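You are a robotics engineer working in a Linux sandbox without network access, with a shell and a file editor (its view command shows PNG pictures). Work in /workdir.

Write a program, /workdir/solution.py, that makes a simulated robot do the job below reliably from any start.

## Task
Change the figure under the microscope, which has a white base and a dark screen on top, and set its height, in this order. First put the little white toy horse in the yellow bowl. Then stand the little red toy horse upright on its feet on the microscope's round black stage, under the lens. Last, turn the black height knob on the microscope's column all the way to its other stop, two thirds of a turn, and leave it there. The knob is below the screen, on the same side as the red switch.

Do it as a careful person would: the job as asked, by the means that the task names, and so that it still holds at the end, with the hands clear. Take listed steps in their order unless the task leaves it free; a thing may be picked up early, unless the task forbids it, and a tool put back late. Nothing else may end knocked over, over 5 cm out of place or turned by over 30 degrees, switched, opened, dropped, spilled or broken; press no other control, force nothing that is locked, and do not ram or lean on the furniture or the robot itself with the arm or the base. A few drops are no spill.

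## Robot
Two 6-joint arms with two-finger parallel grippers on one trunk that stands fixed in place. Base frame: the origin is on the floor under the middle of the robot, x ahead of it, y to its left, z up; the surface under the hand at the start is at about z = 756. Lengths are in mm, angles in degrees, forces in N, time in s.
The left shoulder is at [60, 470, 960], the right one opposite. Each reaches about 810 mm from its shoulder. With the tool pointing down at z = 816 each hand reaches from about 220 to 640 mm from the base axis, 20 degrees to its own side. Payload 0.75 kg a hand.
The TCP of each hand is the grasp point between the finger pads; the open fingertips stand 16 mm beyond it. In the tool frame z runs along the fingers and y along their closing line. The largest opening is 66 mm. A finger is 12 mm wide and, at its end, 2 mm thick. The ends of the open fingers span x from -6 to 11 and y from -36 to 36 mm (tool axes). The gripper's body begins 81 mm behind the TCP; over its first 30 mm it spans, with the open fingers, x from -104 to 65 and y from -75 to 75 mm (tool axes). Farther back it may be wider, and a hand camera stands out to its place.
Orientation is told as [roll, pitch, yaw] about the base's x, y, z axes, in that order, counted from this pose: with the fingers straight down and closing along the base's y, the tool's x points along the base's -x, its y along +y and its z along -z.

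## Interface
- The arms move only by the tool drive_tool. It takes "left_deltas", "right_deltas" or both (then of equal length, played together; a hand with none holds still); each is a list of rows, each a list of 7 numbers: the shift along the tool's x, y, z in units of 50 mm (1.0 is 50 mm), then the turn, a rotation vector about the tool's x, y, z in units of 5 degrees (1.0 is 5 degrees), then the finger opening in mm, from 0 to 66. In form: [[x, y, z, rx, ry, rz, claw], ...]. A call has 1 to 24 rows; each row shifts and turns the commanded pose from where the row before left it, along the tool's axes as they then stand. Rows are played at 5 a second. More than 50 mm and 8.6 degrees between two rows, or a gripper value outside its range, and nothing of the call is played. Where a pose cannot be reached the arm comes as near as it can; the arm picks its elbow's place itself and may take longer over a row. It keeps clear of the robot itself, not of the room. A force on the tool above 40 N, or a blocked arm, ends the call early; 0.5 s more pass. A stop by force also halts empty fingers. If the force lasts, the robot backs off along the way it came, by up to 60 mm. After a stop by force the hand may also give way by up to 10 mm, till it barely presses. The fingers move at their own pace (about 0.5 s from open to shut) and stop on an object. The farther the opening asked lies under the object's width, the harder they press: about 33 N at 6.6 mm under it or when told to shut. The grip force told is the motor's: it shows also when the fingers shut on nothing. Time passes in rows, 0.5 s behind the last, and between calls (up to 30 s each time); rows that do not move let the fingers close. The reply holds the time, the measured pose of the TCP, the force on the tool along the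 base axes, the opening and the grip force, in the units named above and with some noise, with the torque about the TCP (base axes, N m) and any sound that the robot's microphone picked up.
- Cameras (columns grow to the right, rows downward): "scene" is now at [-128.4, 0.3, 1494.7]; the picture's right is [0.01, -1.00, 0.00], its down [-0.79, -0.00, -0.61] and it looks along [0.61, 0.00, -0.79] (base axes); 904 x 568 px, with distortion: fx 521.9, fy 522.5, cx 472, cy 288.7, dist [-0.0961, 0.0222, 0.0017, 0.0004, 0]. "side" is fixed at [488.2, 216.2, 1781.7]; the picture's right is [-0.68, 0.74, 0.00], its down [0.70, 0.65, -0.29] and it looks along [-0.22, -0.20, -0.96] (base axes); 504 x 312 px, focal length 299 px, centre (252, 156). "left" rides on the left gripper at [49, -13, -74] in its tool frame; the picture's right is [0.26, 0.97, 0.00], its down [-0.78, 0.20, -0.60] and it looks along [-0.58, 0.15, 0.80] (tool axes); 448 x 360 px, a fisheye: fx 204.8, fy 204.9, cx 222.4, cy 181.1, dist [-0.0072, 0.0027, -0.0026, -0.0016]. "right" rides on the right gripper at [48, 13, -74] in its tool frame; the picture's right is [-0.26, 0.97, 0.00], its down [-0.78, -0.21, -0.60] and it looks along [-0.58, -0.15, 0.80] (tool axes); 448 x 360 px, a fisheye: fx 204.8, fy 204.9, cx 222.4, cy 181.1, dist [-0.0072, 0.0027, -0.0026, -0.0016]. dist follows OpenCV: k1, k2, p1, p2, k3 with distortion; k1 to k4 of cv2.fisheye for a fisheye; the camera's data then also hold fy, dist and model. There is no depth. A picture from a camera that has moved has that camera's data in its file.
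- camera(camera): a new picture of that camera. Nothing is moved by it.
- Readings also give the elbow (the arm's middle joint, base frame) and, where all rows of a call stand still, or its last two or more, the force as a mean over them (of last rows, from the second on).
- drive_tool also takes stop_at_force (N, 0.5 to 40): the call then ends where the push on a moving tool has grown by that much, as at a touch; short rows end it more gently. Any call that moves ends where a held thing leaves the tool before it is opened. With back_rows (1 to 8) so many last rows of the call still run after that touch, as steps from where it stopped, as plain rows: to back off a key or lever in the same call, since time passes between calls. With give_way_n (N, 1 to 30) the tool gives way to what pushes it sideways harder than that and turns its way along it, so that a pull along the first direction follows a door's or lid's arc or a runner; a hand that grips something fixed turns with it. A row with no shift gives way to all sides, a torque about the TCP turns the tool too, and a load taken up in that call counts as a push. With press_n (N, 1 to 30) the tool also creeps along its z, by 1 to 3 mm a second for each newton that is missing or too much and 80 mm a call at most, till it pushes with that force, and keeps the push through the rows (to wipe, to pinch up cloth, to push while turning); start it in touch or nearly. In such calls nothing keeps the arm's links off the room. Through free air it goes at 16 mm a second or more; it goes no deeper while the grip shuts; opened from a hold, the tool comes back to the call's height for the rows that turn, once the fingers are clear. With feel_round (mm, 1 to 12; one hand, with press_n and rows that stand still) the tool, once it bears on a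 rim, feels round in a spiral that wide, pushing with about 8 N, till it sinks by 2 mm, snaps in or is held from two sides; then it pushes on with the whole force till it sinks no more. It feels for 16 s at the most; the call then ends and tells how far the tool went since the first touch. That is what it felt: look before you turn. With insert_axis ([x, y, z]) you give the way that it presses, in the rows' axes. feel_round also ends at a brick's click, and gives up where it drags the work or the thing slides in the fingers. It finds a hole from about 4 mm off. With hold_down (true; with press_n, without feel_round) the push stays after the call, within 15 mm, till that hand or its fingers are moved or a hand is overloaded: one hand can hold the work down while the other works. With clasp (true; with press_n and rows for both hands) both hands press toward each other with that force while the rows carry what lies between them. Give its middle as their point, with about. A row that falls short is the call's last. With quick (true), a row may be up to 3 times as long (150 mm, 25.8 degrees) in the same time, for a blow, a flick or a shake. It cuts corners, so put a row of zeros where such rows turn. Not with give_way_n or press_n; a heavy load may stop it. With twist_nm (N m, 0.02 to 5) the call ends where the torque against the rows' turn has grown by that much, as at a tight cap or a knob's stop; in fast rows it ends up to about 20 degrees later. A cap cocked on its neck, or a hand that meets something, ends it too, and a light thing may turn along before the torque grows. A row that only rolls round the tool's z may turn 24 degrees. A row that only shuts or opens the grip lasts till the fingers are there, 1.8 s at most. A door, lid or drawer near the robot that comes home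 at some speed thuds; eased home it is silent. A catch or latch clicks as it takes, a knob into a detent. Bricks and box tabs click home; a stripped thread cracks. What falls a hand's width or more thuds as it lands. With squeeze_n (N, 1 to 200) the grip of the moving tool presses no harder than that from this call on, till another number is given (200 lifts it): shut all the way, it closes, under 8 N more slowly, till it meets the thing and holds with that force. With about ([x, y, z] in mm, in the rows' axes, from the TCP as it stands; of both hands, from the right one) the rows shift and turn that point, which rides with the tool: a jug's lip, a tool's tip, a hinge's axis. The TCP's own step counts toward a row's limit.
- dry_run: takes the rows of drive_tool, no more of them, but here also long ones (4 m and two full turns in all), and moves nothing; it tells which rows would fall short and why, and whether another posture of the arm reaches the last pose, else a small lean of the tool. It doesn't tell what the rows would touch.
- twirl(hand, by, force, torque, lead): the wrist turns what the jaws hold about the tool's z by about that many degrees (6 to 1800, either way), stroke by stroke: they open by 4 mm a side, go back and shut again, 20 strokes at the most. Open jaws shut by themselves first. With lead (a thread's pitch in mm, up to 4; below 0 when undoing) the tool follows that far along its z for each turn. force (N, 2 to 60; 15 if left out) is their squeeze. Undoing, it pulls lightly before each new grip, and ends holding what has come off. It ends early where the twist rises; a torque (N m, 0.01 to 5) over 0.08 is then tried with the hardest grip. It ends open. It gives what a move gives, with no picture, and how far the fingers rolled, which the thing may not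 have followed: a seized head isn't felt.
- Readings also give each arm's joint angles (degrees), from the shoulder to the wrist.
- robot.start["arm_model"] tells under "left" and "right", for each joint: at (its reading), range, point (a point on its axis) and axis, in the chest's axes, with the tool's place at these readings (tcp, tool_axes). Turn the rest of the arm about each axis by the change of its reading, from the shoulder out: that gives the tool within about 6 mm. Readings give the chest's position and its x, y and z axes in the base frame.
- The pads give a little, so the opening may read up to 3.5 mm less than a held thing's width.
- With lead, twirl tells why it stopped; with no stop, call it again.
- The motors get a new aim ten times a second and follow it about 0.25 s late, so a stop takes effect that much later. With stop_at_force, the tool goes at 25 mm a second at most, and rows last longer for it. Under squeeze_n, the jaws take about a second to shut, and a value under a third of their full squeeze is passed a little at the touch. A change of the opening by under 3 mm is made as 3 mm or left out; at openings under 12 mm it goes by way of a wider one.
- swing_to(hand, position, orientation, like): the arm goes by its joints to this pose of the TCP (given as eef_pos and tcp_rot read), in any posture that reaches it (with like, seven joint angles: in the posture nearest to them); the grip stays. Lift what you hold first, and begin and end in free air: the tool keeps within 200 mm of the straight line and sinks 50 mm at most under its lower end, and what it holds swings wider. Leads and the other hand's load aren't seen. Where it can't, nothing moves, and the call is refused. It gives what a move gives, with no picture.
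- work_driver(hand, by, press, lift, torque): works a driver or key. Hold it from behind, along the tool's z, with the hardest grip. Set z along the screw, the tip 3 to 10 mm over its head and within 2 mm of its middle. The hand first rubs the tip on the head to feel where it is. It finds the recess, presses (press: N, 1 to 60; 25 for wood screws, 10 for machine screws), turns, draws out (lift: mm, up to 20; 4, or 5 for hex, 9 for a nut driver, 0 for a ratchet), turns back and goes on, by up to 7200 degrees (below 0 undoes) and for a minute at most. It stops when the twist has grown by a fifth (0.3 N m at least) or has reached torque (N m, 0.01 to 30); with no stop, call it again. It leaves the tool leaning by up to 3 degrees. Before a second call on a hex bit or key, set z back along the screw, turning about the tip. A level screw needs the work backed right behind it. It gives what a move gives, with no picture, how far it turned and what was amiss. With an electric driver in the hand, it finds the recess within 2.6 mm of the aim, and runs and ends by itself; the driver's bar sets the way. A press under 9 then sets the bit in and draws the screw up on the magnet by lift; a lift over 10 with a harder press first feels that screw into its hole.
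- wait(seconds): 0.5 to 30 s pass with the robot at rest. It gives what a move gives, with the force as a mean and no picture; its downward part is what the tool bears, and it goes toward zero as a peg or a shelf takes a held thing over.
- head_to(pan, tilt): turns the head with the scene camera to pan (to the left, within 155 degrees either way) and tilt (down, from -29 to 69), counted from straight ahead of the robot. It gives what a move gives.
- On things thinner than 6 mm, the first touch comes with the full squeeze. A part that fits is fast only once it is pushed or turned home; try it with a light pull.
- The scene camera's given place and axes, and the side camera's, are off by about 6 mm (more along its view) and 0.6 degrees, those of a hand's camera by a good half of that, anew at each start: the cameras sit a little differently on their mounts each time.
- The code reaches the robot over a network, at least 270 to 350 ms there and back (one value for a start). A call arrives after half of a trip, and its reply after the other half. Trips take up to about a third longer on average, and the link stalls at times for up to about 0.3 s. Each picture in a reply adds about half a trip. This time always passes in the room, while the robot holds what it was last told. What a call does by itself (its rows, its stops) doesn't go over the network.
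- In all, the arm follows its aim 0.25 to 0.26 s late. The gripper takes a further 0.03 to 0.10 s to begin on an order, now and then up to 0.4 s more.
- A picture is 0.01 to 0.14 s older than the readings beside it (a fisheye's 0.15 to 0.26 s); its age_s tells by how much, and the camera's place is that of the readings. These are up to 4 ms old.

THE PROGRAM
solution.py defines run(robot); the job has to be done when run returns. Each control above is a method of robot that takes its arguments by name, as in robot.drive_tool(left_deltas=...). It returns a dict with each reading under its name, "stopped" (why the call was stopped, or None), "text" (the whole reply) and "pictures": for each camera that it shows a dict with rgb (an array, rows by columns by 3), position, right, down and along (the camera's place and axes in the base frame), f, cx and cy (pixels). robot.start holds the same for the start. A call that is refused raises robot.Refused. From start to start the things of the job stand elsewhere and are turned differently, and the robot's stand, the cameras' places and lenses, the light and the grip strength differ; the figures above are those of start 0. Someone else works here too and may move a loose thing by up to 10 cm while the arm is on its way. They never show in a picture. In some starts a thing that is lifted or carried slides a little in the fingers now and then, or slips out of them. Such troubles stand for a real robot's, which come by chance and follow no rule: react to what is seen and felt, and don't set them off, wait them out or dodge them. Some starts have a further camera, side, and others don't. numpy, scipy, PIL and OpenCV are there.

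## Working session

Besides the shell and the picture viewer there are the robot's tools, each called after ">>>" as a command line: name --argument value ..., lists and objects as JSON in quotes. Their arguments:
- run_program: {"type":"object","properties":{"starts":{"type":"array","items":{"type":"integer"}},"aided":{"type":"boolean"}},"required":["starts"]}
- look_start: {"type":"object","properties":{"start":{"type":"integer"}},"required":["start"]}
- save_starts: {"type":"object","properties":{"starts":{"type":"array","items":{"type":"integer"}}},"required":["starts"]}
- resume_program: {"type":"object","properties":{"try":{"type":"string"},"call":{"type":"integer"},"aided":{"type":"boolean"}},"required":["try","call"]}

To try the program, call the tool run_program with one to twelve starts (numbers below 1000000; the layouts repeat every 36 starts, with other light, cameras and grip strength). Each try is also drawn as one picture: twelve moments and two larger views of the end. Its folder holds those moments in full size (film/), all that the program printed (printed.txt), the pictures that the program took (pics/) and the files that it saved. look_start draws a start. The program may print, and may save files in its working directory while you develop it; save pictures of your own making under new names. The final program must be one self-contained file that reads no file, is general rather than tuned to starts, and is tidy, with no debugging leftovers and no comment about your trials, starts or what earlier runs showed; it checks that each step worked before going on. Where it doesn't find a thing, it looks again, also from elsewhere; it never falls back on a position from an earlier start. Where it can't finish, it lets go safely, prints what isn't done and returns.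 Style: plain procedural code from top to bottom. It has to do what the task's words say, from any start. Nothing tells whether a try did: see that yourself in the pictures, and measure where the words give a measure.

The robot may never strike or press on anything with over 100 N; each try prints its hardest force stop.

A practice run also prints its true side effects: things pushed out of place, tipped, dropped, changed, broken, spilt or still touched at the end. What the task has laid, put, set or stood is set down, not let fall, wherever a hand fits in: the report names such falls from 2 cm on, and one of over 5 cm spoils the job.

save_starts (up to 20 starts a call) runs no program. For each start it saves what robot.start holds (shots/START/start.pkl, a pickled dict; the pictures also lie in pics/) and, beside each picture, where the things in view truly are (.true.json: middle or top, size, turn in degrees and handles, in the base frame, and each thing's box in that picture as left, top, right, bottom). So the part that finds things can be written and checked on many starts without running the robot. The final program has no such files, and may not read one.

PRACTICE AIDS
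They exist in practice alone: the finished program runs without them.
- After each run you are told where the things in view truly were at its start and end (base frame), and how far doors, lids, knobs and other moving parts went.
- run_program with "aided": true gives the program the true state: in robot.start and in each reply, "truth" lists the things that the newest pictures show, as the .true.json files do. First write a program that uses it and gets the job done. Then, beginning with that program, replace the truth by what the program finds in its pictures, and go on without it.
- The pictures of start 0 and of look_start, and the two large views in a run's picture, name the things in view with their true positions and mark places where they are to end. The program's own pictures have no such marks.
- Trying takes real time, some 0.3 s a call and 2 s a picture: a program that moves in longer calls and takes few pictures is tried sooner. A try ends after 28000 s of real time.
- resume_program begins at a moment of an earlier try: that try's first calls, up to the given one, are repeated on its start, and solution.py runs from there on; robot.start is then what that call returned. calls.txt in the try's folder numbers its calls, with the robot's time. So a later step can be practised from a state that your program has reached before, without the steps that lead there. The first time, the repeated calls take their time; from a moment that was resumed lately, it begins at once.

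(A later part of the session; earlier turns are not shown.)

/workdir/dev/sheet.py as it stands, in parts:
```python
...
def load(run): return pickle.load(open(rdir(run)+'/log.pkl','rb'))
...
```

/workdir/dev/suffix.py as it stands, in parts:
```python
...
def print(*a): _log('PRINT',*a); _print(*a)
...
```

```bash
cd /workdir; cat src/e_plan.py src/f_move.py src/g_task.py
```

```text
# ---------------------------------------------------------------- keeping clear of things

def lattice(low, high, spacing=14):
    return np.array(list(product(*(np.linspace(a, b, int((b - a) / spacing) + 2) for a, b in zip(low, high)))))


# Rail, motor, wrist, upper housing and hand camera, in the tool frame.
GRIPPER = np.vstack([
    lattice((-30, -75, -108), (30, 75, -81)),
    lattice((-35, -20, -160), (20, 20, -120)),
    lattice((-45, -30, -225), (28, 30, -170), 25),
    apply(shift(-82.5, 0, -104.6) @ spin(Y, 25), lattice((-21, -21, -23), (48, 21, 0))),
    apply(shift(50, 0, -75) @ spin(Y, -36), lattice((-10, -25, -15), (8, 25, 2)))])
STAND = np.array([(-300, -620, 0), (190, 620, 835)])
PEDESTAL = np.array([(-85, -85, -200), (85, 85, 30)])


def hand_points(arm, load):
    """Points all over the hand but for its fingertips, and over what it holds if that is asked for."""
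    blade = np.array([(x, side * (arm.opening / 2 + y), z) for side in (1, -1) for z in range(-60, 1, 12)
                      for x in (0.36 * z - 5, 4, 14 - 0.29 * z) for y in (0, min(8 - 0.4 * z, 28))])
    held = apply(arm.held, points_of(RED_HORSE)[::15]) if load and arm.held is not None else blade[:0]
    return np.vstack([GRIPPER, blade, held])


def distance_to(points, extent, rounded=False):
    """How far points are from the box, or the upright cylinder, that spans some other points."""
    low, high = extent.min(0), extent.max(0)
    x, y, z = np.moveaxis(abs(points - (low + high) / 2), -1, 0)
    half_x, half_y, half_z = (high - low) / 2
    over = np.array([np.hypot(x, y) - half_x, z - half_z] if rounded else [x - half_x, y - half_y, z - half_z])
    return norm(np.maximum(over, 0), axis=0) + np.minimum(over.max(0), 0)


def clearance(job, arm, path, load=False, spare=None):
    """For each row of joint angles, the room between the arm and all things but the spared one."""
    tool, elbow = forward(arm, path), elbow_pose(arm, path)
    hand = hand_points(arm, load)
    forearm = np.outer(np.linspace(100, FOREARM - 40, 6), (0, 0, 1))
    points = np.array([np.vstack([apply(a, hand), apply(b, forearm)]) for a, b in zip(tool, elbow)])
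    cells = np.moveaxis(points - MAP_CORNER, -1, 0) / MAP_CELL
    behind = job.scope[:3, 3] + [(150, -1000, 70), (1000, 1000, 1000)]
    rooms = [points[..., Z] - DESK, ndimage.map_coordinates(job.clutter, cells, order=1, mode="nearest"),
             distance_to(points, behind), distance_to(points, STAND),
             distance_to(points, PEDESTAL + arm.shoulder, True)]
    local = apply(inv(job.scope), points)
    rooms += [distance_to(local, piece.points, piece is LENS)
              for piece in (BASE, SWITCH, LENS, CARRIAGE, KNOB_BAR, COLUMN, SCREEN)]
    for thing, pose in ((BOWL, job.bowl), (WHITE_HORSE, job.white), (RED_HORSE, job.red)):
        if thing is not spare and pose is not None:
            rooms.append(distance_to(apply(inv(pose), points), points_of(thing), thing is BOWL))
    return (np.min(rooms, 0) - np.repeat([0, 35], [len(hand), len(forearm)])).min(1)


def range_left(joints):
    return np.minimum(joints - JOINT_RANGE[0], JOINT_RANGE[1] - joints).min(-1)


def way_out(pose, slope):
    """The direction in which the hand backs away from a pose, rising at a slope."""
    return (spin(Z, heading(-pose[:, Z])) @ spin(Y, -slope))[:3, X]


def stand_off(pose, way, distance):
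    return shift(*way * distance) @ shift(z=min(distance, 4)) @ pose


def choose(job, arm, options, spare=None, wanted=18):
    """Of options (cost, pose, way out), take the one that leaves the arm most room and ease.

    Returns its pose, its way out and the joint angles at the start of the way in.
    """
    best, lowest = None, np.inf
    for cost, pose, way in sorted(options, key=lambda option: option[0]):
        stations = [postures(arm, stand_off(pose, way, distance)) for distance in (0, 4, 20, 40, STAND_OFF)]
        if cost >= lowest or not all(stations):
            continue
        for path in np.swapaxes(stations, 0, 1):
            spare_range = range_left(path - arm.bias).min()
            if spare_range < 5 or abs(np.diff(path, axis=0)).max() > 40:
                continue
            room = clearance(job, arm, path, spare=spare).min()
            total = (cost + 0.3 * max(0, wanted - room) ** 2 + max(0, 20 - spare_range)
                     + max(0, 25 - abs(path[:, 4]).min()) + 15 * (path[0, 4] > 0)
                     + 0.03 * abs(path[-1] - arm.joints).sum())
            if room > 3 and total < lowest:
                best, lowest = (pose, way, path[-1]), total
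    return best


STAND_OFF = 75


def plan_route(job, arm, goal):
    """A path of joint angles to a goal: the direct one, bent at random until it is clear."""
    start = arm.joints + arm.bias
    share = np.linspace(0, 1, int(np.clip(abs(goal - start).max() / 4, 12, 30)))
    waves = np.sin(np.pi * np.outer(share, (1, 2, 3))) / (1, 2, 3)
    best = start + np.outer(share, goal - start)
    first, last = clearance(job, arm, best[[0, -1]], load=True) - 2
    wanted = np.minimum(20 + 30 * arm.doubt, np.minimum(first + 100 * share, last + 100 * (1 - share)))

    def judge(path):
        lack = np.maximum(wanted - clearance(job, arm, path, load=True), 3 - range_left(path - arm.bias))
        length = norm(np.diff(forward(arm, path)[:, :3, 3], axis=0), axis=1).sum()
        return (np.maximum(lack, 0) ** 2).sum() + 0.5 * length, lack.max()

    random = np.random.default_rng(0)
    lowest, lack = judge(best)
    for trial in range(700):
        if lack < 4 and trial % 100 == 0:
            break
        bend = random.normal(size=(3, 6)) * (random.random((3, 6)) < 0.25) * random.choice((2, 5, 15))
        path = best + waves @ (bend * (1, 1, 1, 3, 2, 3))
        cost, short = judge(path)
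        if cost < lowest:
            best, lowest, lack = path, cost, short
    if lack > 12:
        raise RuntimeError("there is no clear way for the arm")
    return best


# ---------------------------------------------------------------- moving

# By how much each joint's command has to lead before friction lets it follow, and its usual sag.
SLACK, SAG = np.array([0.18, 1.05, 0.42, 0.25, 0.25, 0.25]), np.array([0, -1.3, -0.3, 0, -0.15, 0])


def tool_pose(arm):
    return forward(arm, arm.joints + arm.bias)


def between(start, goal, length, angle):
    """Poses along the straight way to a goal, no farther apart than a length and an angle."""
    step = step_between(start, goal)
    count = int(max(norm(step[:3]) / length, norm(step[3:]) / angle)) + 1
    return [start @ nudge(step * (index + 1) / count) for index in range(count)]


def anchor_command(job, arm):
    """Rows are steps from the commanded pose, so make that a known one: where the tool is."""
    arm.command = forward(arm, arm.joints)
    angles = Rotation.from_matrix((arm.command @ spin(Y, 180))[:3, :3]).as_euler("xyz", degrees=True)
    try:
        read_arm(arm, job.robot.swing_to(hand=arm.name, position=arm.command[:3, 3].tolist(),
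                                         orientation=angles.tolist(),
                                         like=np.insert(arm.joints, 2, 0).tolist()))
    except job.robot.Refused:
        pass


def play(job, arm, commands, **options):
    """Send the tool through commanded poses, and notice a stop or a lost load."""
    rows = []
    for command in commands:
        for pose in between(arm.command, command, 30, 8):
            rows.append([*(step_between(arm.command, pose) / (50, 50, 50, 5, 5, 5)).tolist(), arm.opening])
            arm.command = pose
    for first in range(0, len(rows), 24):
        reply = job.robot.drive_tool(**{arm.name + "_deltas": rows[first:first + 24]}, **options)
        read_arm(arm, reply)
        trouble = reply["stopped"] or next((key for key in reply if "out of reach" in key), None)
        if arm.held is not None and arm.gap < 3:
            arm.held, trouble = None, "the horse slipped out of the fingers"
        if trouble:
            anchor_command(job, arm)
            raise RuntimeError(trouble)


def follow(job, arm, path):
    """Move along true joint angles, with each joint's command leading by its slack."""
    path = np.vstack([arm.joints, path - arm.bias])
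    sense = np.clip(np.diff(path, axis=0) / 0.04, -1, 1)
    lead = arm.slack * sense
    commands = np.vstack([path[0] + lead[0], path[1:] + lead, [path[-1] + lead[-1]] * 2, path[-1]])
    play(job, arm, forward(arm, commands + arm.sag))
    lesson = np.clip(path[-1] - arm.joints, -1.5, 1.5) * (0.3, 0.5, 0.35, 0.05, 0.2, 0.05)
    arm.sag = np.clip(arm.sag + lesson, SAG - SLACK, SAG + SLACK)
    arm.slack = np.clip(arm.slack + lesson * sense[-1], 0.5 * SLACK, 2 * SLACK)


def glide(job, arm, *poses, tolerance=1.0):
    """Move in straight lines through poses and settle on the last."""
    for _ in range(4):
        path = [arm.joints + arm.bias]
        for goal in poses:
            for pose in between(forward(arm, path[-1]), goal, 10, 7):
                path.append(nearest_posture(arm, pose, path[-1]))
        if abs(np.diff(path, axis=0)).max() > 45 or range_left(path[-1] - arm.bias) < 1:
            raise RuntimeError("the arm cannot go straight there")
        follow(job, arm, np.array(path[1:]))
        poses = poses[-1:]
        miss = norm(step_between(tool_pose(arm), poses[0])[:3])
        if miss < tolerance:
            return
    if miss > 8:
        raise RuntimeError("the hand is held up")


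def travel(job, arm, joints):
    follow(job, arm, plan_route(job, arm, joints)[1:])
    arm.doubt = max(arm.doubt, 0.6)


def set_fingers(job, arm, opening, **options):
    arm.opening = float(opening)
    play(job, arm, [arm.command] * 2, **options)


def rest_pose(arm):
    return shift(250, -480 * arm.side, 1080) @ aim(0, 90)


def park(job, arm):
    joints = postures(arm, rest_pose(arm))[0]
    if abs(joints - arm.joints).max() > 10:
        travel(job, arm, joints)


def withdraw(job, arm):
    """Back out of a tight place the way the hand went in."""
    if arm.way is not None:
        here, way, arm.way = tool_pose(arm), arm.way, None
        distance = max(10, STAND_OFF - (here - arm.target)[:3, 3] @ way)
        glide(job, arm, shift(z=4) @ here, tolerance=2.5)
        glide(job, arm, stand_off(here, way, distance), tolerance=8)


# ---------------------------------------------------------------- looking round

HEAD_TURNS = [(0, 50), (12, 58), (-12, 42)]


def survey(job):
    """With the hands out of the way, find the microscope, the bowl and what else is on the desk."""
    for pan, tilt in HEAD_TURNS:
        job.robot.head_to(pan=pan, tilt=tilt)
        view = look(job, "scene")
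        scope = find_microscope(view)
        if scope is None:
            continue
        job.scope = scope
        bowl = find_bowl(job, view)
        if bowl.support > SEEN:
            job.bowl = bowl.pose
            job.clutter = map_clutter(job, view)
            red = find_horse(job, view, RED_HORSE, job.scope[:3, 3] + (-50, -220, 0), 280)
            job.red = red.pose if red.support > SEEN else None
            return view
    raise RuntimeError("the microscope and the bowl are not both in sight")


def peer_at(job, arm, point):
    """Bring a hand camera to where it looks down on a point from near by."""
    options = []
    for azimuth, dip, distance in product(range(-120, 121, 20), (35, 50, 65), (80, 110, 140)):
        pose = shift(*point) @ aim(azimuth, dip) @ shift(-30, 0, -distance)
        cost = 0.1 * abs(azimuth - 70 * arm.side) + 0.2 * abs(dip - 50) + 0.3 * distance
        options.append((cost, pose, np.zeros(3)))
    choice = choose(job, arm, options, wanted=30 + 30 * arm.doubt)
    if not choice:
        raise RuntimeError("the hand cannot get near enough to look")
    travel(job, arm, choice[2])
    return take_bearings(job, arm)


def accept(arm, match, what):
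    """Take a hand camera's match for true, or give up on it."""
    if match.support < SEEN:
        raise RuntimeError(what + " is not where it was expected")
    arm.bias, arm.doubt = arm.bias + match.error, 0.25
    return match.pose


def locate_horse(job, arm, figure):
    """Find a horse with the head camera, then see from near by how it stands or lies."""
    middle = job.scope[:3, 3] + (-50, -220 * arm.side, 0)
    match = find_horse(job, look(job, "scene"), figure, middle, 280)
    view = peer_at(job, arm, match.pose[:3, 3])
    return accept(arm, find_horse(job, view, figure, match.pose[:3, 3], 40), "the horse")


# ---------------------------------------------------------------- handling the horses

GRIP_POINT = np.array([5.0, 0.0, 7.0])
CARRY_DIP = 31
SQUEEZE = 12


def level_turn(held):
    """The dip and the roll of the tool with which a horse, held like this, is upright."""
    up = held[:3, Z]
    return np.degrees(np.arcsin(-up[Z])), heading(up[:2] * (-1, 1))


def grips(job, figure, pose):
    """Ways to take a horse: by its flanks, or from chest to tail."""
    floor = surface_under(job, pose[:3, 3])[Z]
    for axis, skew, half_turn in product((Y, X), (0, -10, 10, -20, 20), (90, -90)):
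        if abs(pose[Z, axis]) > 0.3 or (axis == X and skew):
            continue
        for dip in (22, 25, 28, 32, 45, 60, 75, 90, 100, 110, 120):
            tool = shift(*pose[:3, 3]) @ aim(heading(pose[:, axis]) + half_turn + skew, dip) @ shift(*-GRIP_POINT)
            tool = shift(z=max(0, floor + 1 - apply(tool, [(0, 0, 16), (11, 0, 16)])[:, Z].min())) @ tool
            cost = 0.6 * abs(skew) + 40 * (axis == X)
            lean = angle_between(tool[:3, :3].T @ pose[:3, Z], aim(0, CARRY_DIP)[Z, :3])
            cost += min(0.3 * lean ** 2, 150) if figure is RED_HORSE else 0.1 * abs(dip - 60)
            for slope in (14, 45) if dip < 60 else (90,):
                yield cost + 3 * (slope < 45), tool, way_out(tool, slope)


def pick_up(job, arm, figure):
    name = figure[0].colour
    pose = locate_horse(job, arm, figure)
    setattr(job, name, pose)
    arm.opening = 50.0
    choice = choose(job, arm, list(grips(job, figure, pose)), spare=figure)
    if not choice:
        raise RuntimeError("the hand does not fit round the horse")
    tool, way, joints = choice
    width = np.ptp(apply(inv(tool) @ pose, figure[0].points)[:, Y])
    arm.opening = min(66.0, width + 24)
    travel(job, arm, joints)
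    first, arm.target, arm.way = pose, tool, way
    for distance in (30, 0, 0, 0):
        match = align(job, take_bearings(job, arm), figure, pose, horse_spread(pose))
        if match.support > SEEN or norm(step_between(tool_pose(arm), arm.target)[:3]) > 10:
            pose = accept(arm, match, "the horse")
        if norm(step_between(first, pose)) > 25:
            raise RuntimeError("the horse has been moved")
        arm.target = shift(*(pose - first)[:3, 3]) @ tool
        if norm(step_between(tool_pose(arm), arm.target)[:3] * (1, 1.5, 0.8)) < 1.5:
            break
        glide(job, arm, stand_off(arm.target, way, distance), tolerance=3 if distance else 1.2)
    set_fingers(job, arm, width + 7)
    set_fingers(job, arm, 0, squeeze_n=SQUEEZE)
    if not 10 < arm.gap < width + 6:
        set_fingers(job, arm, min(66, width + 24))
        raise RuntimeError("the fingers missed the horse")
    arm.held = inv(tool_pose(arm)) @ pose
    arm.held[Y, 3] = 0
    setattr(job, name, None)
    withdraw(job, arm)


def check_hold(job, view, figure):
    """See how the horse sits between the fingers now."""
    arm = view.arm
    scope = inv(camera_pose(view)) @ job.scope
    for doubt in (1, 2.5):
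        error, support = fit(view, [figure, MICROSCOPE], lambda step: [inv(arm.eye) @ moved(arm.held, step), scope],
                             doubt * np.array([2, 0.4, 1.5, 4, 4, 4]))
        if support[0] > SEEN:
            arm.held = moved(arm.held, error)
            return


def tool_for(arm, figure, turn, spot):
    """The tool pose, turned like this, at which the held horse just touches a spot from above."""
    carried = turn @ arm.held
    carried[:3, 3] = 0
    return shift(*spot[:2]) @ resting(figure, carried, spot[Z]) @ inv(arm.held)


def let_go(job, arm):
    pose, width, arm.held = tool_pose(arm) @ arm.held, arm.gap, None
    set_fingers(job, arm, min(66, width + 7))
    set_fingers(job, arm, min(66, width + 24))
    withdraw(job, arm)
    return pose


def stand_on(job, arm, spot):
    """Stand the held red horse on its feet at a spot."""
    def upright_tool(azimuth, lean):
        dip, roll = level_turn(arm.held)
        return tool_for(arm, RED_HORSE, aim(azimuth, dip + lean) @ spin(Z, roll), spot)

    options = []
    for azimuth, lean, slope in product(range(-90, 121, 10), range(-12, 13, 3), (14, 45)):
        tool = upright_tool(azimuth, lean)
        options.append((0.3 * lean ** 2, tool, way_out(tool, slope)))
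    choice = choose(job, arm, options)
    if not choice:
        raise RuntimeError("the horse cannot be stood there as it is held")
    tool, way, joints = choice
    travel(job, arm, joints)
    arm.target, arm.way = tool, way
    for distance in (25, 4, 0, 0, 0):
        check_hold(job, take_bearings(job, arm), RED_HORSE)
        arm.target = tool_for(arm, RED_HORSE, tool, spot)
        miss = (tool_pose(arm) - arm.target)[:3, 3]
        if norm(miss) < 4 and miss[Z] < 1:
            break
        glide(job, arm, stand_off(arm.target, way, distance), tolerance=2 if distance else 1.2)
    return let_go(job, arm)


# ---------------------------------------------------------------- the three steps

def put_white_in_bowl(job):
    arm = job.arms["left"]
    if arm.held is None:
        pick_up(job, arm, WHITE_HORSE)
    match = find_bowl(job, look(job, "scene"))
    if match.support > SEEN:
        job.bowl = match.pose
    up = np.array([0, 0, 1.0])
    options = [(dip - 55, tool_for(arm, WHITE_HORSE, aim(azimuth, dip), job.bowl[:3, 3] + BOWL_FLOOR * up), up)
               for azimuth in range(-120, 61, 15) for dip in (55, 70, 85)]
    tool, way, joints = choose(job, arm, options, spare=BOWL)
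    travel(job, arm, joints)
    arm.target, arm.way = tool, way
    for distance in (45, 0):
        view = take_bearings(job, arm)
        check_hold(job, view, WHITE_HORSE)
        job.bowl = accept(arm, align(job, view, BOWL, job.bowl, (8, 8, 0, 0, 0, 0)), "the bowl")
        arm.target = tool_for(arm, WHITE_HORSE, tool, job.bowl[:3, 3] + BOWL_FLOOR * up)
        glide(job, arm, stand_off(arm.target, way, distance), tolerance=2.5)
    let_go(job, arm)
    take_bearings(job, arm)
    park(job, arm)


def stand_red_on_stage(job):
    arm = job.arms["right"]
    if arm.held is None:
        pick_up(job, arm, RED_HORSE)
    check_hold(job, take_bearings(job, arm), RED_HORSE)
    pose = stand_on(job, arm, apply(job.scope, (0, 0, STAGE_HEIGHT)))
    pose = shift(*pose[:2, 3]) @ resting(RED_HORSE, spin(Z, heading(pose[:, X])), DESK + STAGE_HEIGHT)
    job.red = accept(arm, align(job, take_bearings(job, arm), RED_HORSE, pose, horse_spread(pose)), "the horse")


def turn_knob(job):
    arm = job.arms["right"]
    hub = job.scope @ KNOB_HUB @ shift(z=-3.5)
    way = -hub[:3, Z]
    arm.opening = 32.0
    joints = min(postures(arm, stand_off(hub, way, 50)), key=lambda option: abs(option[5]))
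    travel(job, arm, joints)
    angle = knob_angle(job, take_bearings(job, arm))
    print("knob", angle)
    goal = -np.sign(angle) * 120
    arm.target, arm.way = hub @ spin(Z, angle), way
    for distance in (25, 0, 0):
        glide(job, arm, arm.target @ shift(z=-distance), tolerance=1.2)
        take_bearings(job, arm)
    set_fingers(job, arm, 0, squeeze_n=25)
    for a in (60, 60, 60, 45, 10, 5, 4, 4):
        play(job, arm, [arm.command @ spin(Z, np.sign(goal) * a)])
        take_bearings(job, arm)
    set_fingers(job, arm, 32)
    withdraw(job, arm)
    glide(job, arm, stand_off(hub, way, 50), tolerance=8)
    print("knob", knob_angle(job, take_bearings(job, arm)))
    park(job, arm)


def run(robot):
    job = SimpleNamespace(robot=robot, scope=None, bowl=None, white=None, red=None,
                          arms={name: make_arm(robot.start, name) for name in ("left", "right")})
    for arm in job.arms.values():
        arm.sag, arm.slack, arm.held, arm.way, arm.doubt = SAG, SLACK, None, None, 1.0
        play(job, arm, [rest_pose(arm)])
        anchor_command(job, arm)
    survey(job)
    for step in (put_white_in_bowl, stand_red_on_stage, turn_knob):
        step(job)
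    survey(job)
```

```bash
cd /workdir; cat dev/suffix.py dev/mk.sh dev/tr.sh dev/show.py dev/dv.py dev/ed.py; ls; ls runs 2>/dev/null | tail
```

```text
# ---- development logging
import pickle as _pk, traceback as _tb, time as _tm, copy as _cp, sys as _sys
np.set_printoptions(precision=1,suppress=True,linewidth=200)
_L=[]; _T=[]; _F=[]
def _log(*a): _T.append(' '.join(str(x) for x in a))
class _Proxy:
    def __init__(s,r): s._r=r; s.start=r.start; s.Refused=r.Refused; _L.append(('start',r.start)); s.n=0
    def __getattr__(s,k):
        def f(**a):
            s.n+=1
            try: r=getattr(s._r,k)(**a)
            except s.Refused as e: _log('REFUSED',k,e); raise
            fr=_sys._getframe(1); st=[]
            while fr and len(st)<7 and fr.f_code.co_name!='run':
                if not fr.f_code.co_name.startswith('_'): st.append(fr.f_code.co_name)
                fr=fr.f_back
            _L.append((f'{s.n} '+(st[2] if len(st)>2 else st[-1] if st else ''),r))
            if k=='camera':
                for c in r['pictures'].values(): c['n']=s.n
                _log(f'#{s.n} camera',a['camera'],'<'.join(st[1:4]))
                for t in r.get('truth',[]):
                    if t['name']=='toy horse': _log('      truth',t['centre'],t['yaw'],t['tilt'],t['foot_top_z'])
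                    if 'dial' in t['name'] and t['now']: _log('      truth dial',t['now'])
            else:
                h=a.get('hand') or next((x[:-7] for x in a if x.endswith('_deltas')),None)
                if h: _log(f'#{s.n} {k}','<'.join(x for x in st if x not in('play','follow'))[:34],len(a.get(h+'_deltas',[])),'t',r['time'],r[h+'_eef_pos'],'q',np.delete(r[h+'_joint angles'],2).round().astype(int),'F',np.round(r[h+'_ft_force']).astype(int),'Mz',round(float(np.dot(r[h+'_moment'],tool_reading(r,h)[:3,2])),2),'gap',r[h+'_finger_gap'],r[h+'_gripper_force'],r['stopped'] or '',{x:r[x] for x in r if x not in s.start and x!='truth' and 'allow' not in x} or '')
            return r
        return f
_fit=fit
def fit(view,things,place,spread):
    e,s=_fit(view,things,place,spread); fr=_sys._getframe(1); who=fr.f_code.co_name+'<'+fr.f_back.f_code.co_name
    names=['MICROSCOPE' if t is MICROSCOPE else 'BOWL' if t is BOWL else 'RED_HORSE' if t is RED_HORSE else 'WHITE_HORSE' if t is WHITE_HORSE else None for t in things]
    _F.append(dict(n=view.picture.get('n',0),who=who,names=names,poses=place(e),support=s,free=np.packbits(view.free>0))); _log('    fit',who,names[0],(100*s).astype(int),e[:12]); return e,s
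_follow=follow
def follow(job,arm,path,*a,**k):
    _follow(job,arm,path,*a,**k); _log('    miss',(tool_pose(arm)-forward(arm,path[-1]))[:3,3],((arm.joints+arm.bias-path[-1])*100).round().astype(int),'sag',(arm.sag*100).astype(int),'slack',(arm.slack*100).astype(int))
_choose=choose
def choose(job,arm,options,*a,**k):
    t=_tm.time(); c=_choose(job,arm,options,*a,**k)
    if c: _log('    choose az',round(heading(c[0][:,Y])-90),'dip',round(float(np.degrees(np.arctan2(-c[0][2,2],-c[0][2,0])))),'way',c[1],'q',c[2].round(),'room',clearance(job,arm,nearest_posture(arm,c[0],c[2])[None],spare=k.get('spare')),round(_tm.time()-t,1),'s')
    else: _log('    choose none')
    return c
_plan=plan_route
def plan_route(job,arm,goal):
    t=_tm.time(); p=_plan(job,arm,goal); _log('    route room',clearance(job,arm,p,load=True).round().astype(int)[::2],'zmax',forward(arm,p)[:,2,3].max().round(),round(_tm.time()-t,1),'s'); return p
_run=run
_print=print
def print(*a): _log('PRINT',*a); _print(*a)
def run(robot):
    try: _run(_Proxy(robot))
    except Exception: _log(_tb.format_exc()); _print('CRASH',_tb.format_exc()[-300:])
    finally:
        _pk.dump(_L,open('log.pkl','wb')); _pk.dump(_F,open('fits.pkl','wb')); open('trace.txt','w').write('\n'.join(_T)+'\n')
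#!/bin/bash
cd /workdir; cat src/[a-y]_*.py "$@" > solution.py; python -c "import solution"
#!/bin/bash
cd /workdir/dev; d=$(python -c "from sheet import *;print(rdir('$1'))"); awk -v a=${2:-0} -v b=${3:-9999} '/^#/{n=substr($1,2)+0} n>=a&&n<=b' $d/trace.txt | sed -e 's/  */ /g;s/\[ /[/g;s/drive_tool //' | grep -v -E "${4:-^ZZZ}" | cut -c1-190
from dv import *
import dv
run=sys.argv[1]; d=rdir(run); L=load(run); F=pickle.load(open(d+'/fits.pkl','rb'))
P={c['n']:(t,k,c) for t,r in L[1:] for k,c in r.get('pictures',{}).items()}
sel=eval(sys.argv[2]) if len(sys.argv)>2 else list(P); crop=int(sys.argv[3]) if len(sys.argv)>3 else None
ims=[];lab=[]
for n in sel:
    if n not in P: continue
    t,k,c=P[n]; v=make_view(c); fs=[f for f in F if f['n']==n and f['names'][0]]
    if not fs: ims.append(c['rgb'][::-1,::-1] if k in('left','right') else c['rgb']); lab.append(t); continue
    last=fs[-1]['names'][0]; f=max([f for f in fs if f['names'][0]==last],key=lambda f:f['support'][0]); v.free=np.unpackbits(f['free'])[:v.free.size].reshape(v.free.shape).astype(np.float32)
    m=len(f['names']); ims.append(drawv(v,[getattr(dv,x) for x in f['names']][::-1],list(f['poses'][:m])[::-1],3 if crop else 2,crop)); lab.append(f"{t} {int(100*f['support'][0])}")
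n=len(ims); cols=6 if n>20 else 5 if n>12 else 4 if n>6 else 3 if n>4 else 2 if n>1 else 1; w=min(1700//cols,600)
sheet(ims,cols,(w,w if crop else int(w*.8)),labels=lab)
import glob,pickle,time,sys,json
sys.path.insert(0,'/workdir/dev')
from sheet import sheet,load,pics,rdir
exec(''.join(open(f).read() for f in sorted(glob.glob('/workdir/src/[a-y]_*.py'))))
np.set_printoptions(precision=1,suppress=True,linewidth=200)
def shot(i): return pickle.load(open(f'/workdir/shots/{i}/start.pkl','rb'))
def truth(s):
    th={}
    for f in glob.glob(f'/workdir/shots/{s%36}/pics/*.true.json'):
        for t in json.load(open(f))['things']:
            n=t['name']
            if n=='toy horse': n='white' if t['centre'][2]>790 else 'red'
            th[n]=t
    hp=lambda t:shift(*t['centre'][:2],t['foot_top_z'][0]+20.4)@spin(Z,t['yaw'])@shift(-5.5)
    return dict(scope=shift(*th['coin microscope stage']['top'][:2],756)@spin(Z,-29.6),red=hp(th['red']),white=hp(th['white']),bowl=shift(*th['trinket bowl']['centre'][:2],756))
def drawv(view,things,poses,z=2,crop=None,flip=None):
    im=cv2.resize(view.picture['rgb'],None,fx=z,fy=z,interpolation=cv2.INTER_CUBIC)
    e=edge_model(view,things,lambda g:poses,np.zeros(1)); d,c=find_edges(view,e,2.5); ok=(abs(d)<1.2)&(c>.04); fr=sample(view.free,e.at)>.9
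    for p,o,f in zip(e.at,ok,fr):
        if f: cv2.circle(im,tuple(int(x) for x in np.round((p+.5)*z-.5)),1 if z>1 else 0,(0,255,0) if o else (255,0,255),-1)
    if crop:
        u=(pixels(view,poses[-1][:3,3])+.5)*z; im=cv2.getRectSubPix(im,(crop*z,crop*z),tuple(map(float,u)))
    if flip is None: flip=view.picture.get('model')=='fisheye'
    return im[::-1,::-1] if flip else im
def sub(f,a,b):
    f='/workdir/src/'+f; s=open(f).read(); assert s.count(a)==1,(f,s.count(a),a); open(f,'w').write(s.replace(a,b))
def sub(f,a,b):
    import glob
    f=glob.glob('/workdir/src/'+f+'*')[0]; s=open(f).read(); assert s.count(a)==1,(f,s.count(a),a); open(f,'w').write(s.replace(a,b))
dev
pics
runs
shots
solution.py
src
start0
tab.py
003_start0
004_start0
005_start2
006_start2
007_start2
008_start2
009_start2
010_start2
010_start7
011_start2
```

View /workdir/start0/pics/000_scene.png

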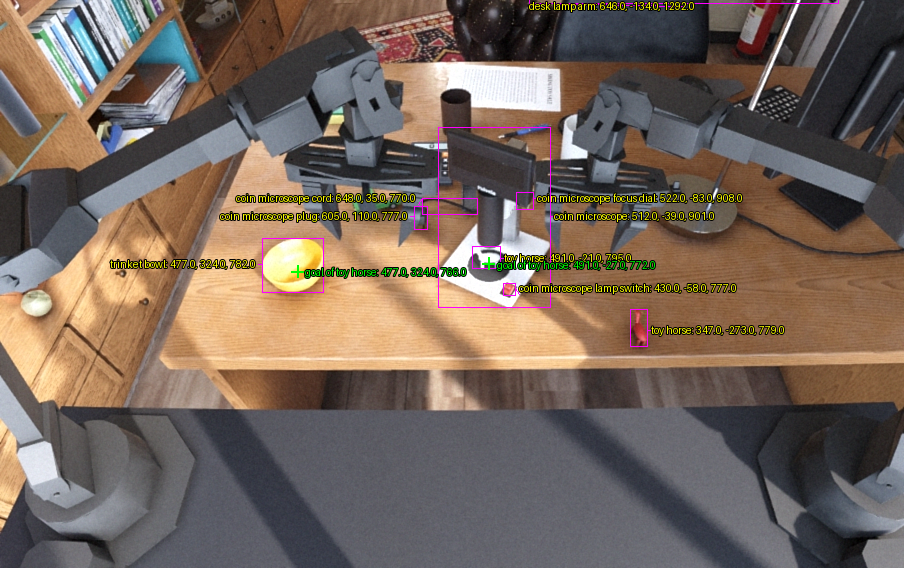

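```bash
cd /workdir; dev/tr.sh 11 55 100 'miss|fit align<find'; python - <<'E'
import json,glob
for t in json.load(open(glob.glob('/workdir/shots/2/pics/*scene.true.json')[0]))['things']: print(t)
E
```

```text
#55 glide<pick_up<stand_red_on_stage 5 t 143.2 [396.9, -307.0, 767.5] q [7 32 141 -52 -49 4] F [0 2 -3] Mz 0.0 gap 41.0 0.0 
#56 glide<pick_up<stand_red_on_stage 5 t 145.1 [397.4, -308.2, 767.4] q [7 32 141 -52 -48 5] F [2 -1 -7] Mz -0.08 gap 41.0 0.0 
#57 glide<pick_up<stand_red_on_stage 5 t 146.9 [394.7, -307.2, 767.2] q [7 32 141 -53 -49 5] F [-4 1 -2] Mz -0.0 gap 41.0 0.0 
#58 camera right take_bearings<pick_up<stand_red_on_stage
 truth [460.0, 279.0, 786.0] 75.0 0 [763.0, 808.0]
 truth [393.0, -300.0, 779.0] 56.0 0 [756.0, 801.0]
 fit take_bearings<pick_up MICROSCOPE [73] [0. 0.1 0.3 -0.3 0.2 0. ]
 fit align<pick_up RED_HORSE [62 78] [-0.9 -0.9 0. 0. 0. -0.1 0. 0. -0.1 0.1 -0.4 0.2]
#59 glide<pick_up<stand_red_on_stage 5 t 149.9 [396.4, -309.9, 768.0] q [7 32 141 -52 -49 4] F [2 2 -3] Mz 0.02 gap 41.0 0.1 
#60 camera right take_bearings<pick_up<stand_red_on_stage
 truth [460.0, 279.0, 786.0] 75.0 0 [763.0, 808.0]
 truth [393.0, -300.0, 779.0] 56.0 0 [756.0, 801.0]
 fit take_bearings<pick_up MICROSCOPE [51] [0. 0.1 0.1 -0.1 0.3 -0.1]
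 fit align<pick_up RED_HORSE [68 61] [-0.4 -0.1 0. 0. 0. -0.1 0. -0. -0.1 0. -0.3 -0. ]
#61 set_fingers<pick_up<stand_red_on_s 2 t 152.3 [396.5, -309.9, 768.1] q [7 32 141 -52 -49 4] F [3 1 -2] Mz 0.01 gap 24.0 0.1 {'left_mean force': [-4.59, 1.31, -3.48], 'right_mean force': [
#62 set_fingers<pick_up<stand_red_on_s 2 t 154.2 [396.4, -309.8, 768.0] q [7 32 141 -52 -49 4] F [1 2 -2] Mz 0.06 gap 15.4 9.4 {'left_mean force': [-4.65, 1.2, -3.63], 'right_mean force': [3
#63 glide<withdraw<pick_up<stand_red_o 5 t 156.1 [394.7, -309.3, 772.7] q [7 30 142 -53 -48 5] F [-3 1 -1] Mz 0.04 gap 15.4 10.4 
#64 glide<withdraw<pick_up<stand_red_o 12 t 159.3 [371.9, -361.8, 830.7] q [-5 14 150 -71 -46 15] F [7 0 -3] Mz -0.05 gap 15.4 10.2 
#65 camera right take_bearings<stand_red_on_stage
 truth [460.0, 279.0, 786.0] 75.0 0 [763.0, 808.0]
 truth [366.0, -349.0, 841.0] 54.0 2 [818.0, 864.0]
 fit take_bearings<stand_red_on_stage MICROSCOPE [92] [-0.2 0. -0.1 0.7 0.3 0.1]
 fit check_hold<stand_red_on_stage RED_HORSE [71 98] [0.4 0.1 -0.5 3.2 0.9 -0.2]
 choose az 9 dip 28 way [-1. -0.2 0.2] q [65. 41. 100. 83. -47. -44.] room [8.3] 0.6 s
 route room [58 65 72 78 80 82 83 83 82 68 50 36 25 24 13] zmax 886.0 0.0 s
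#66 travel<stand_on<stand_red_on_stage 24 t 166.8 [482.1, -88.7, 854.8] q [52 36 108 50 -42 -32] F [-7 -11 6] Mz -0.0 gap 15.4 10.1 
#67 travel<stand_on<stand_red_on_stage 9 t 169.5 [392.8, -3.6, 818.4] q [68 42 97 81 -41 -44] F [-3 -6 2] Mz -0.0 gap 15.4 10.1 
#68 camera right take_bearings<stand_on<stand_red_on_stage
 truth [460.0, 279.0, 786.0] 75.0 0 [763.0, 808.0]
 truth [398.0, -19.0, 823.0] 11.0 6 [798.0, 848.0]
 fit take_bearings<stand_on MICROSCOPE [78] [3.2 -0.5 -0.4 -1.1 0.3 3.9]
 fit check_hold<stand_on RED_HORSE [54 86] [0.1 -0. -0.2 8.4 0.4 -0.9]
#69 glide<stand_on<stand_red_on_stage 12 t 174.2 [468.4, -19.6, 800.0] q [59 48 88 82 -38 -52] F [-2 -4 2] Mz -0.06 gap 15.4 10.0 
#70 glide<stand_on<stand_red_on_stage 5 t 176.1 [467.8, -17.0, 800.8] q [59 48 88 81 -37 -52] F [1 3 1] Mz 0.1 gap 15.4 10.8 
#71 glide<stand_on<stand_red_on_stage 5 t 177.9 [467.3, -21.0, 797.6] q [59 48 88 81 -37 -52] F [-1 -3 0] Mz -0.07 gap 15.4 9.6 
#72 glide<stand_on<stand_red_on_stage 5 t 179.8 [467.2, -18.3, 798.9] q [59 48 88 81 -37 -51] F [2 1 -1] Mz 0.06 gap 15.4 9.7 
#73 camera right take_bearings<stand_on<stand_red_on_stage
 truth [460.0, 279.0, 786.0] 75.0 0 [763.0, 808.0]
 truth [471.0, -35.0, 803.0] 9.0 4 [779.0, 828.0]
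 fit take_bearings<stand_on MICROSCOPE [89] [-0.2 -0.3 0.5 -0.4 -0.1 0.5]
 fit check_hold<stand_on RED_HORSE [58 93] [-0.1 -0.2 -0.9 0.5 1.3 1.1]
#74 glide<stand_on<stand_red_on_stage 7 t 183.8 [489.2, -11.7, 796.3] q [57 51 82 82 -36 -55] F [-2 -6 2] Mz -0.04 gap 15.4 9.7 
#75 camera right take_bearings<stand_on<stand_red_on_stage
 truth [460.0, 279.0, 786.0] 75.0 0 [763.0, 808.0]
 truth [492.0, -29.0, 799.0] 9.0 4 [775.0, 824.0]
 fit take_bearings<stand_on MICROSCOPE [86] [-0.1 -0.1 0.3 -0.5 0.1 0.5]
 fit check_hold<stand_on RED_HORSE [63 90] [0.1 -0. -0.4 0.4 -0.6 0.6]
#76 glide<stand_on<stand_red_on_stage 5 t 187.5 [492.6, -7.9, 792.5] q [57 52 81 83 -35 -56] F [-2 -4 0] Mz -0.09 gap 15.4 10.0 
#77 glide<stand_on<stand_red_on_stage 5 t 189.4 [492.6, -8.3, 792.3] q [57 52 81 82 -35 -55] F [6 9 -4] Mz -0.05 gap 15.4 9.7 
#78 camera right take_bearings<stand_on<stand_red_on_stage
 truth [460.0, 279.0, 786.0] 75.0 0 [763.0, 808.0]
 truth [496.0, -25.0, 796.0] 10.0 3 [772.0, 820.0]
 fit take_bearings<stand_on MICROSCOPE [84] [-0.1 -0. 0.1 -0.4 0.1 0.2]
 fit check_hold<stand_on RED_HORSE [63 88] [-0.3 0. -0.3 0.1 -1.6 -1.1]
#79 set_fingers<let_go<stand_on<stand_ 2 t 192.8 [492.6, -8.7, 791.6] q [57 52 81 82 -35 -55] F [4 5 -2] Mz -0.07 gap 22.4 0.0 {'left_mean force': [-4.76, 1.42, -3.09], 'right_mean force': [
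#80 set_fingers<let_go<stand_on<stand_ 2 t 194.2 [492.5, -9.0, 791.4] q [57 52 81 82 -35 -55] F [4 4 -3] Mz -0.04 gap 39.4 0.1 {'left_mean force': [-4.81, 1.46, -3.44], 'right_mean force': [
#81 glide<withdraw<let_go<stand_on 5 t 196.1 [491.9, -10.3, 790.3] q [57 52 81 83 -35 -55] F [6 10 -6] Mz 0.07 gap 39.4 0.0 
#82 glide<withdraw<let_go<stand_on 5 t 197.9 [492.1, -9.1, 796.3] q [57 52 81 83 -35 -55] F [2 3 -2] Mz -0.03 gap 39.4 0.2 
#83 glide<withdraw<let_go<stand_on 12 t 201.2 [418.7, -21.3, 812.0] q [64 43 95 83 -41 -48] F [2 3 -3] Mz 0.07 gap 39.4 0.0 
#84 camera right take_bearings<stand_red_on_stage
 truth [460.0, 279.0, 786.0] 75.0 0 [763.0, 808.0]
 truth [497.0, -25.0, 795.0] 8.0 0 [772.0, 817.0]
 fit take_bearings<stand_red_on_stage MICROSCOPE [93] [0.2 0.2 -0.4 0.4 0.2 -0.5]
 fit align<stand_red_on_stage RED_HORSE [64 96] [-0.2 0. 0. 0. 0. 2. 0. 0.1 -0.1 0.2 -0.1 -0.1]
 route room [19 25 32 43 53 54 55 54 55 56 55 54 57 61 56] zmax 912.0 0.6 s
#85 travel<turn_knob 24 t 208.9 [505.6, -165.7, 859.9] q [28 37 120 -20 -60 -5] F [-10 -4 8] Mz 0.11 gap 33.4 0.1 
#86 travel<turn_knob 20 t 213.8 [511.4, -150.4, 898.6] q [24 36 114 -40 -62 13] F [-2 0 0] Mz -0.01 gap 33.4 0.1 
#87 camera right take_bearings<turn_knob
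 truth [460.0, 279.0, 786.0] 75.0 0 [763.0, 808.0]
 truth [497.0, -25.0, 795.0] 8.0 0 [772.0, 817.0]
 fit take_bearings<turn_knob MICROSCOPE [74] [-0.9 -0.4 -0. 1.8 0. -3.9]
PRINT knob -121
#88 glide<turn_knob 21 t 219.7 [513.1, -120.2, 887.6] q [26 39 109 -40 -59 -103] F [5 3 -5] Mz -0.0 gap 33.4 0.1 
#89 camera right take_bearings<turn_knob
 truth [460.0, 279.0, 786.0] 75.0 0 [763.0, 808.0]
 truth [497.0, -25.0, 795.0] 8.0 0 [772.0, 817.0]
 fit take_bearings<turn_knob MICROSCOPE [78] [0.1 0.3 0.3 0.1 -0.2 -0.1]
#90 glide<turn_knob 7 t 223.1 [525.9, -97.3, 894.8] q [28 40 103 -40 -56 -102] F [1 1 -2] Mz 0.07 gap 33.4 0.0 
#91 glide<turn_knob 5 t 224.9 [527.2, -99.2, 893.9] q [28 40 103 -39 -56 -102] F [2 1 -1] Mz 0.05 gap 33.4 0.0 
#92 glide<turn_knob 5 t 226.8 [526.5, -98.2, 891.0] q [28 41 103 -39 -56 -102] F [5 3 -2] Mz 0.09 gap 33.4 0.0 
#93 glide<turn_knob 5 t 228.7 [527.0, -98.5, 893.7] q [28 40 103 -39 -56 -102] F [6 4 -5] Mz 0.02 gap 33.4 0.1 
#94 camera right take_bearings<turn_knob
 truth [460.0, 279.0, 786.0] 75.0 0 [763.0, 808.0]
 truth [497.0, -25.0, 795.0] 8.0 0 [772.0, 817.0]
 fit take_bearings<turn_knob MICROSCOPE [72] [-0.1 0.1 0.2 0.1 -0.5 -0.1]
#95 glide<turn_knob 5 t 231.8 [528.2, -98.4, 892.5] q [28 41 103 -39 -56 -102] F [0 -2 -2] Mz 0.0 gap 33.4 0.0 
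#96 camera right take_bearings<turn_knob
 truth [460.0, 279.0, 786.0] 75.0 0 [763.0, 808.0]
 truth [497.0, -25.0, 795.0] 8.0 0 [772.0, 817.0]
 fit take_bearings<turn_knob MICROSCOPE [71] [0. 0. 0.1 0.2 -0.1 -0.1]
#97 set_fingers<turn_knob 2 t 235.0 [527.7, -98.5, 891.9] q [28 41 103 -39 -56 -101] F [-2 0 0] Mz 0.13 gap 7.8 26.8 {'left_mean force': [-4.37, 1.34, -3.09], 'right_mean force': [-1.55, -0.
#98 turn_knob 8 t 237.6 [527.6, -98.5, 890.4] q [28 41 103 -40 -55 -42] F [-1 -1 1] Mz -0.06 gap 7.8 27.0 
#99 camera right take_bearings<turn_knob
 truth [460.0, 279.0, 786.0] 75.0 0 [763.0, 808.0]
 truth [497.0, -25.0, 795.0] 8.0 0 [772.0, 817.0]
 truth dial 58.7
 fit take_bearings<turn_knob MICROSCOPE [87] [0.1 -0.4 0.1 0.2 0.3 -0.1]
#100 turn_knob 8 t 241.1 [526.7, -97.7, 889.6] q [28 41 103 -40 -55 18] F [-2 -1 1] Mz 0.02 gap 7.8 27.0 
{'name': 'toy horse', 'centre': [491.0, -22.0, 795.0], 'size': [52.0, 17.0, 45.0], 'yaw': 90.0, 'tilt': 0, 'foot_top_z': [772.0, 817.0], 'box': [501, 308, 525, 328]}
{'name': 'trinket bowl', 'centre': [455.0, 268.0, 782.0], 'size': [110.0, 107.0, 51.0], 'yaw': -34.0, 'tilt': 0, 'foot_top_z': [756.0, 807.0], 'box': [341, 298, 396, 346]}
{'name': 'toy horse', 'centre': [393.0, -300.0, 779.0], 'size': [52.0, 17.0, 45.0], 'yaw': 56.0, 'tilt': 0, 'foot_top_z': [756.0, 801.0], 'box': [646, 357, 669, 385]}
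{'name': 'coin microscope stage', 'top': [491.0, -27.0, 772.0], 'size': [40.0, 40.0], 'yaw': -120.0}
{'name': 'coin microscope focus dial', 'centre': [522.0, -83.0, 908.0], 'handles': [[519.0, -89.0, 908.0]], 'moves': 'turns', 'axis': [0.49, 0.87, 0.0], 'pivot': [526.0, -76.0, 908.0], 'now': 0.0, 'shut_open': [0.0, 240.0]}
{'name': 'coin microscope', 'centre': [512.0, -40.0, 901.0], 'size': [150.0, 170.0, 290.0], 'yaw': -120.0, 'tilt': 0, 'foot_top_z': [756.0, 1046.0], 'box': [470, 205, 569, 364]}
{'name': 'coin microscope lamp switch', 'centre': [430.0, -59.0, 777.0], 'handles': [[428.0, -57.0, 786.0]], 'moves': 'turns', 'axis': [0.49, 0.87, 0.0], 'pivot': [432.0, -60.0, 772.0], 'now': -0.0, 'shut_open': [0.0, 40.0], 'box': [526, 342, 537, 353]}
{'name': 'coin microscope plug', 'centre': [605.0, 110.0, 777.0], 'size': [36.0, 40.0, 43.0], 'yaw': 89.0, 'tilt': 12, 'foot_top_z': [752.0, 802.0], 'box': [447, 267, 464, 289]}
{'name': 'desk lamp arm', 'centre': [646.0, -134.0, 1292.0], 'handles': [[669.0, -330.0, 1328.0]], 'moves': 'turns', 'axis': [-1.0, 0.0, 0.0], 'pivot': [655.0, -485.0, 1224.0], 'now': 0.1, 'shut_open': [-15.0, 35.0], 'box': [540, -30, 832, 117]}
{'name': 'coin microscope cord', 'centre': [648.0, 35.0, 770.0], 'corners': [[615.0, -40.0, 766.0], [626.0, -43.0, 763.0], [663.0, 100.0, 776.0], [637.0, 109.0, 781.0]], 'top_z': 781.0, 'box': [458, 261, 509, 278]}
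{'name': 'model lorry', 'centre': [670.0, 200.0, 776.0], 'size': [95.0, 44.0, 41.0], 'yaw': 110.0, 'tilt': 0, 'foot_top_z': [756.0, 797.0], 'box': [406, 269, 416, 274]}
```

```bash
cd /workdir/dev; python show.py 11 "[65,68,73,78,84,87]"
```

```text
(no output)
```

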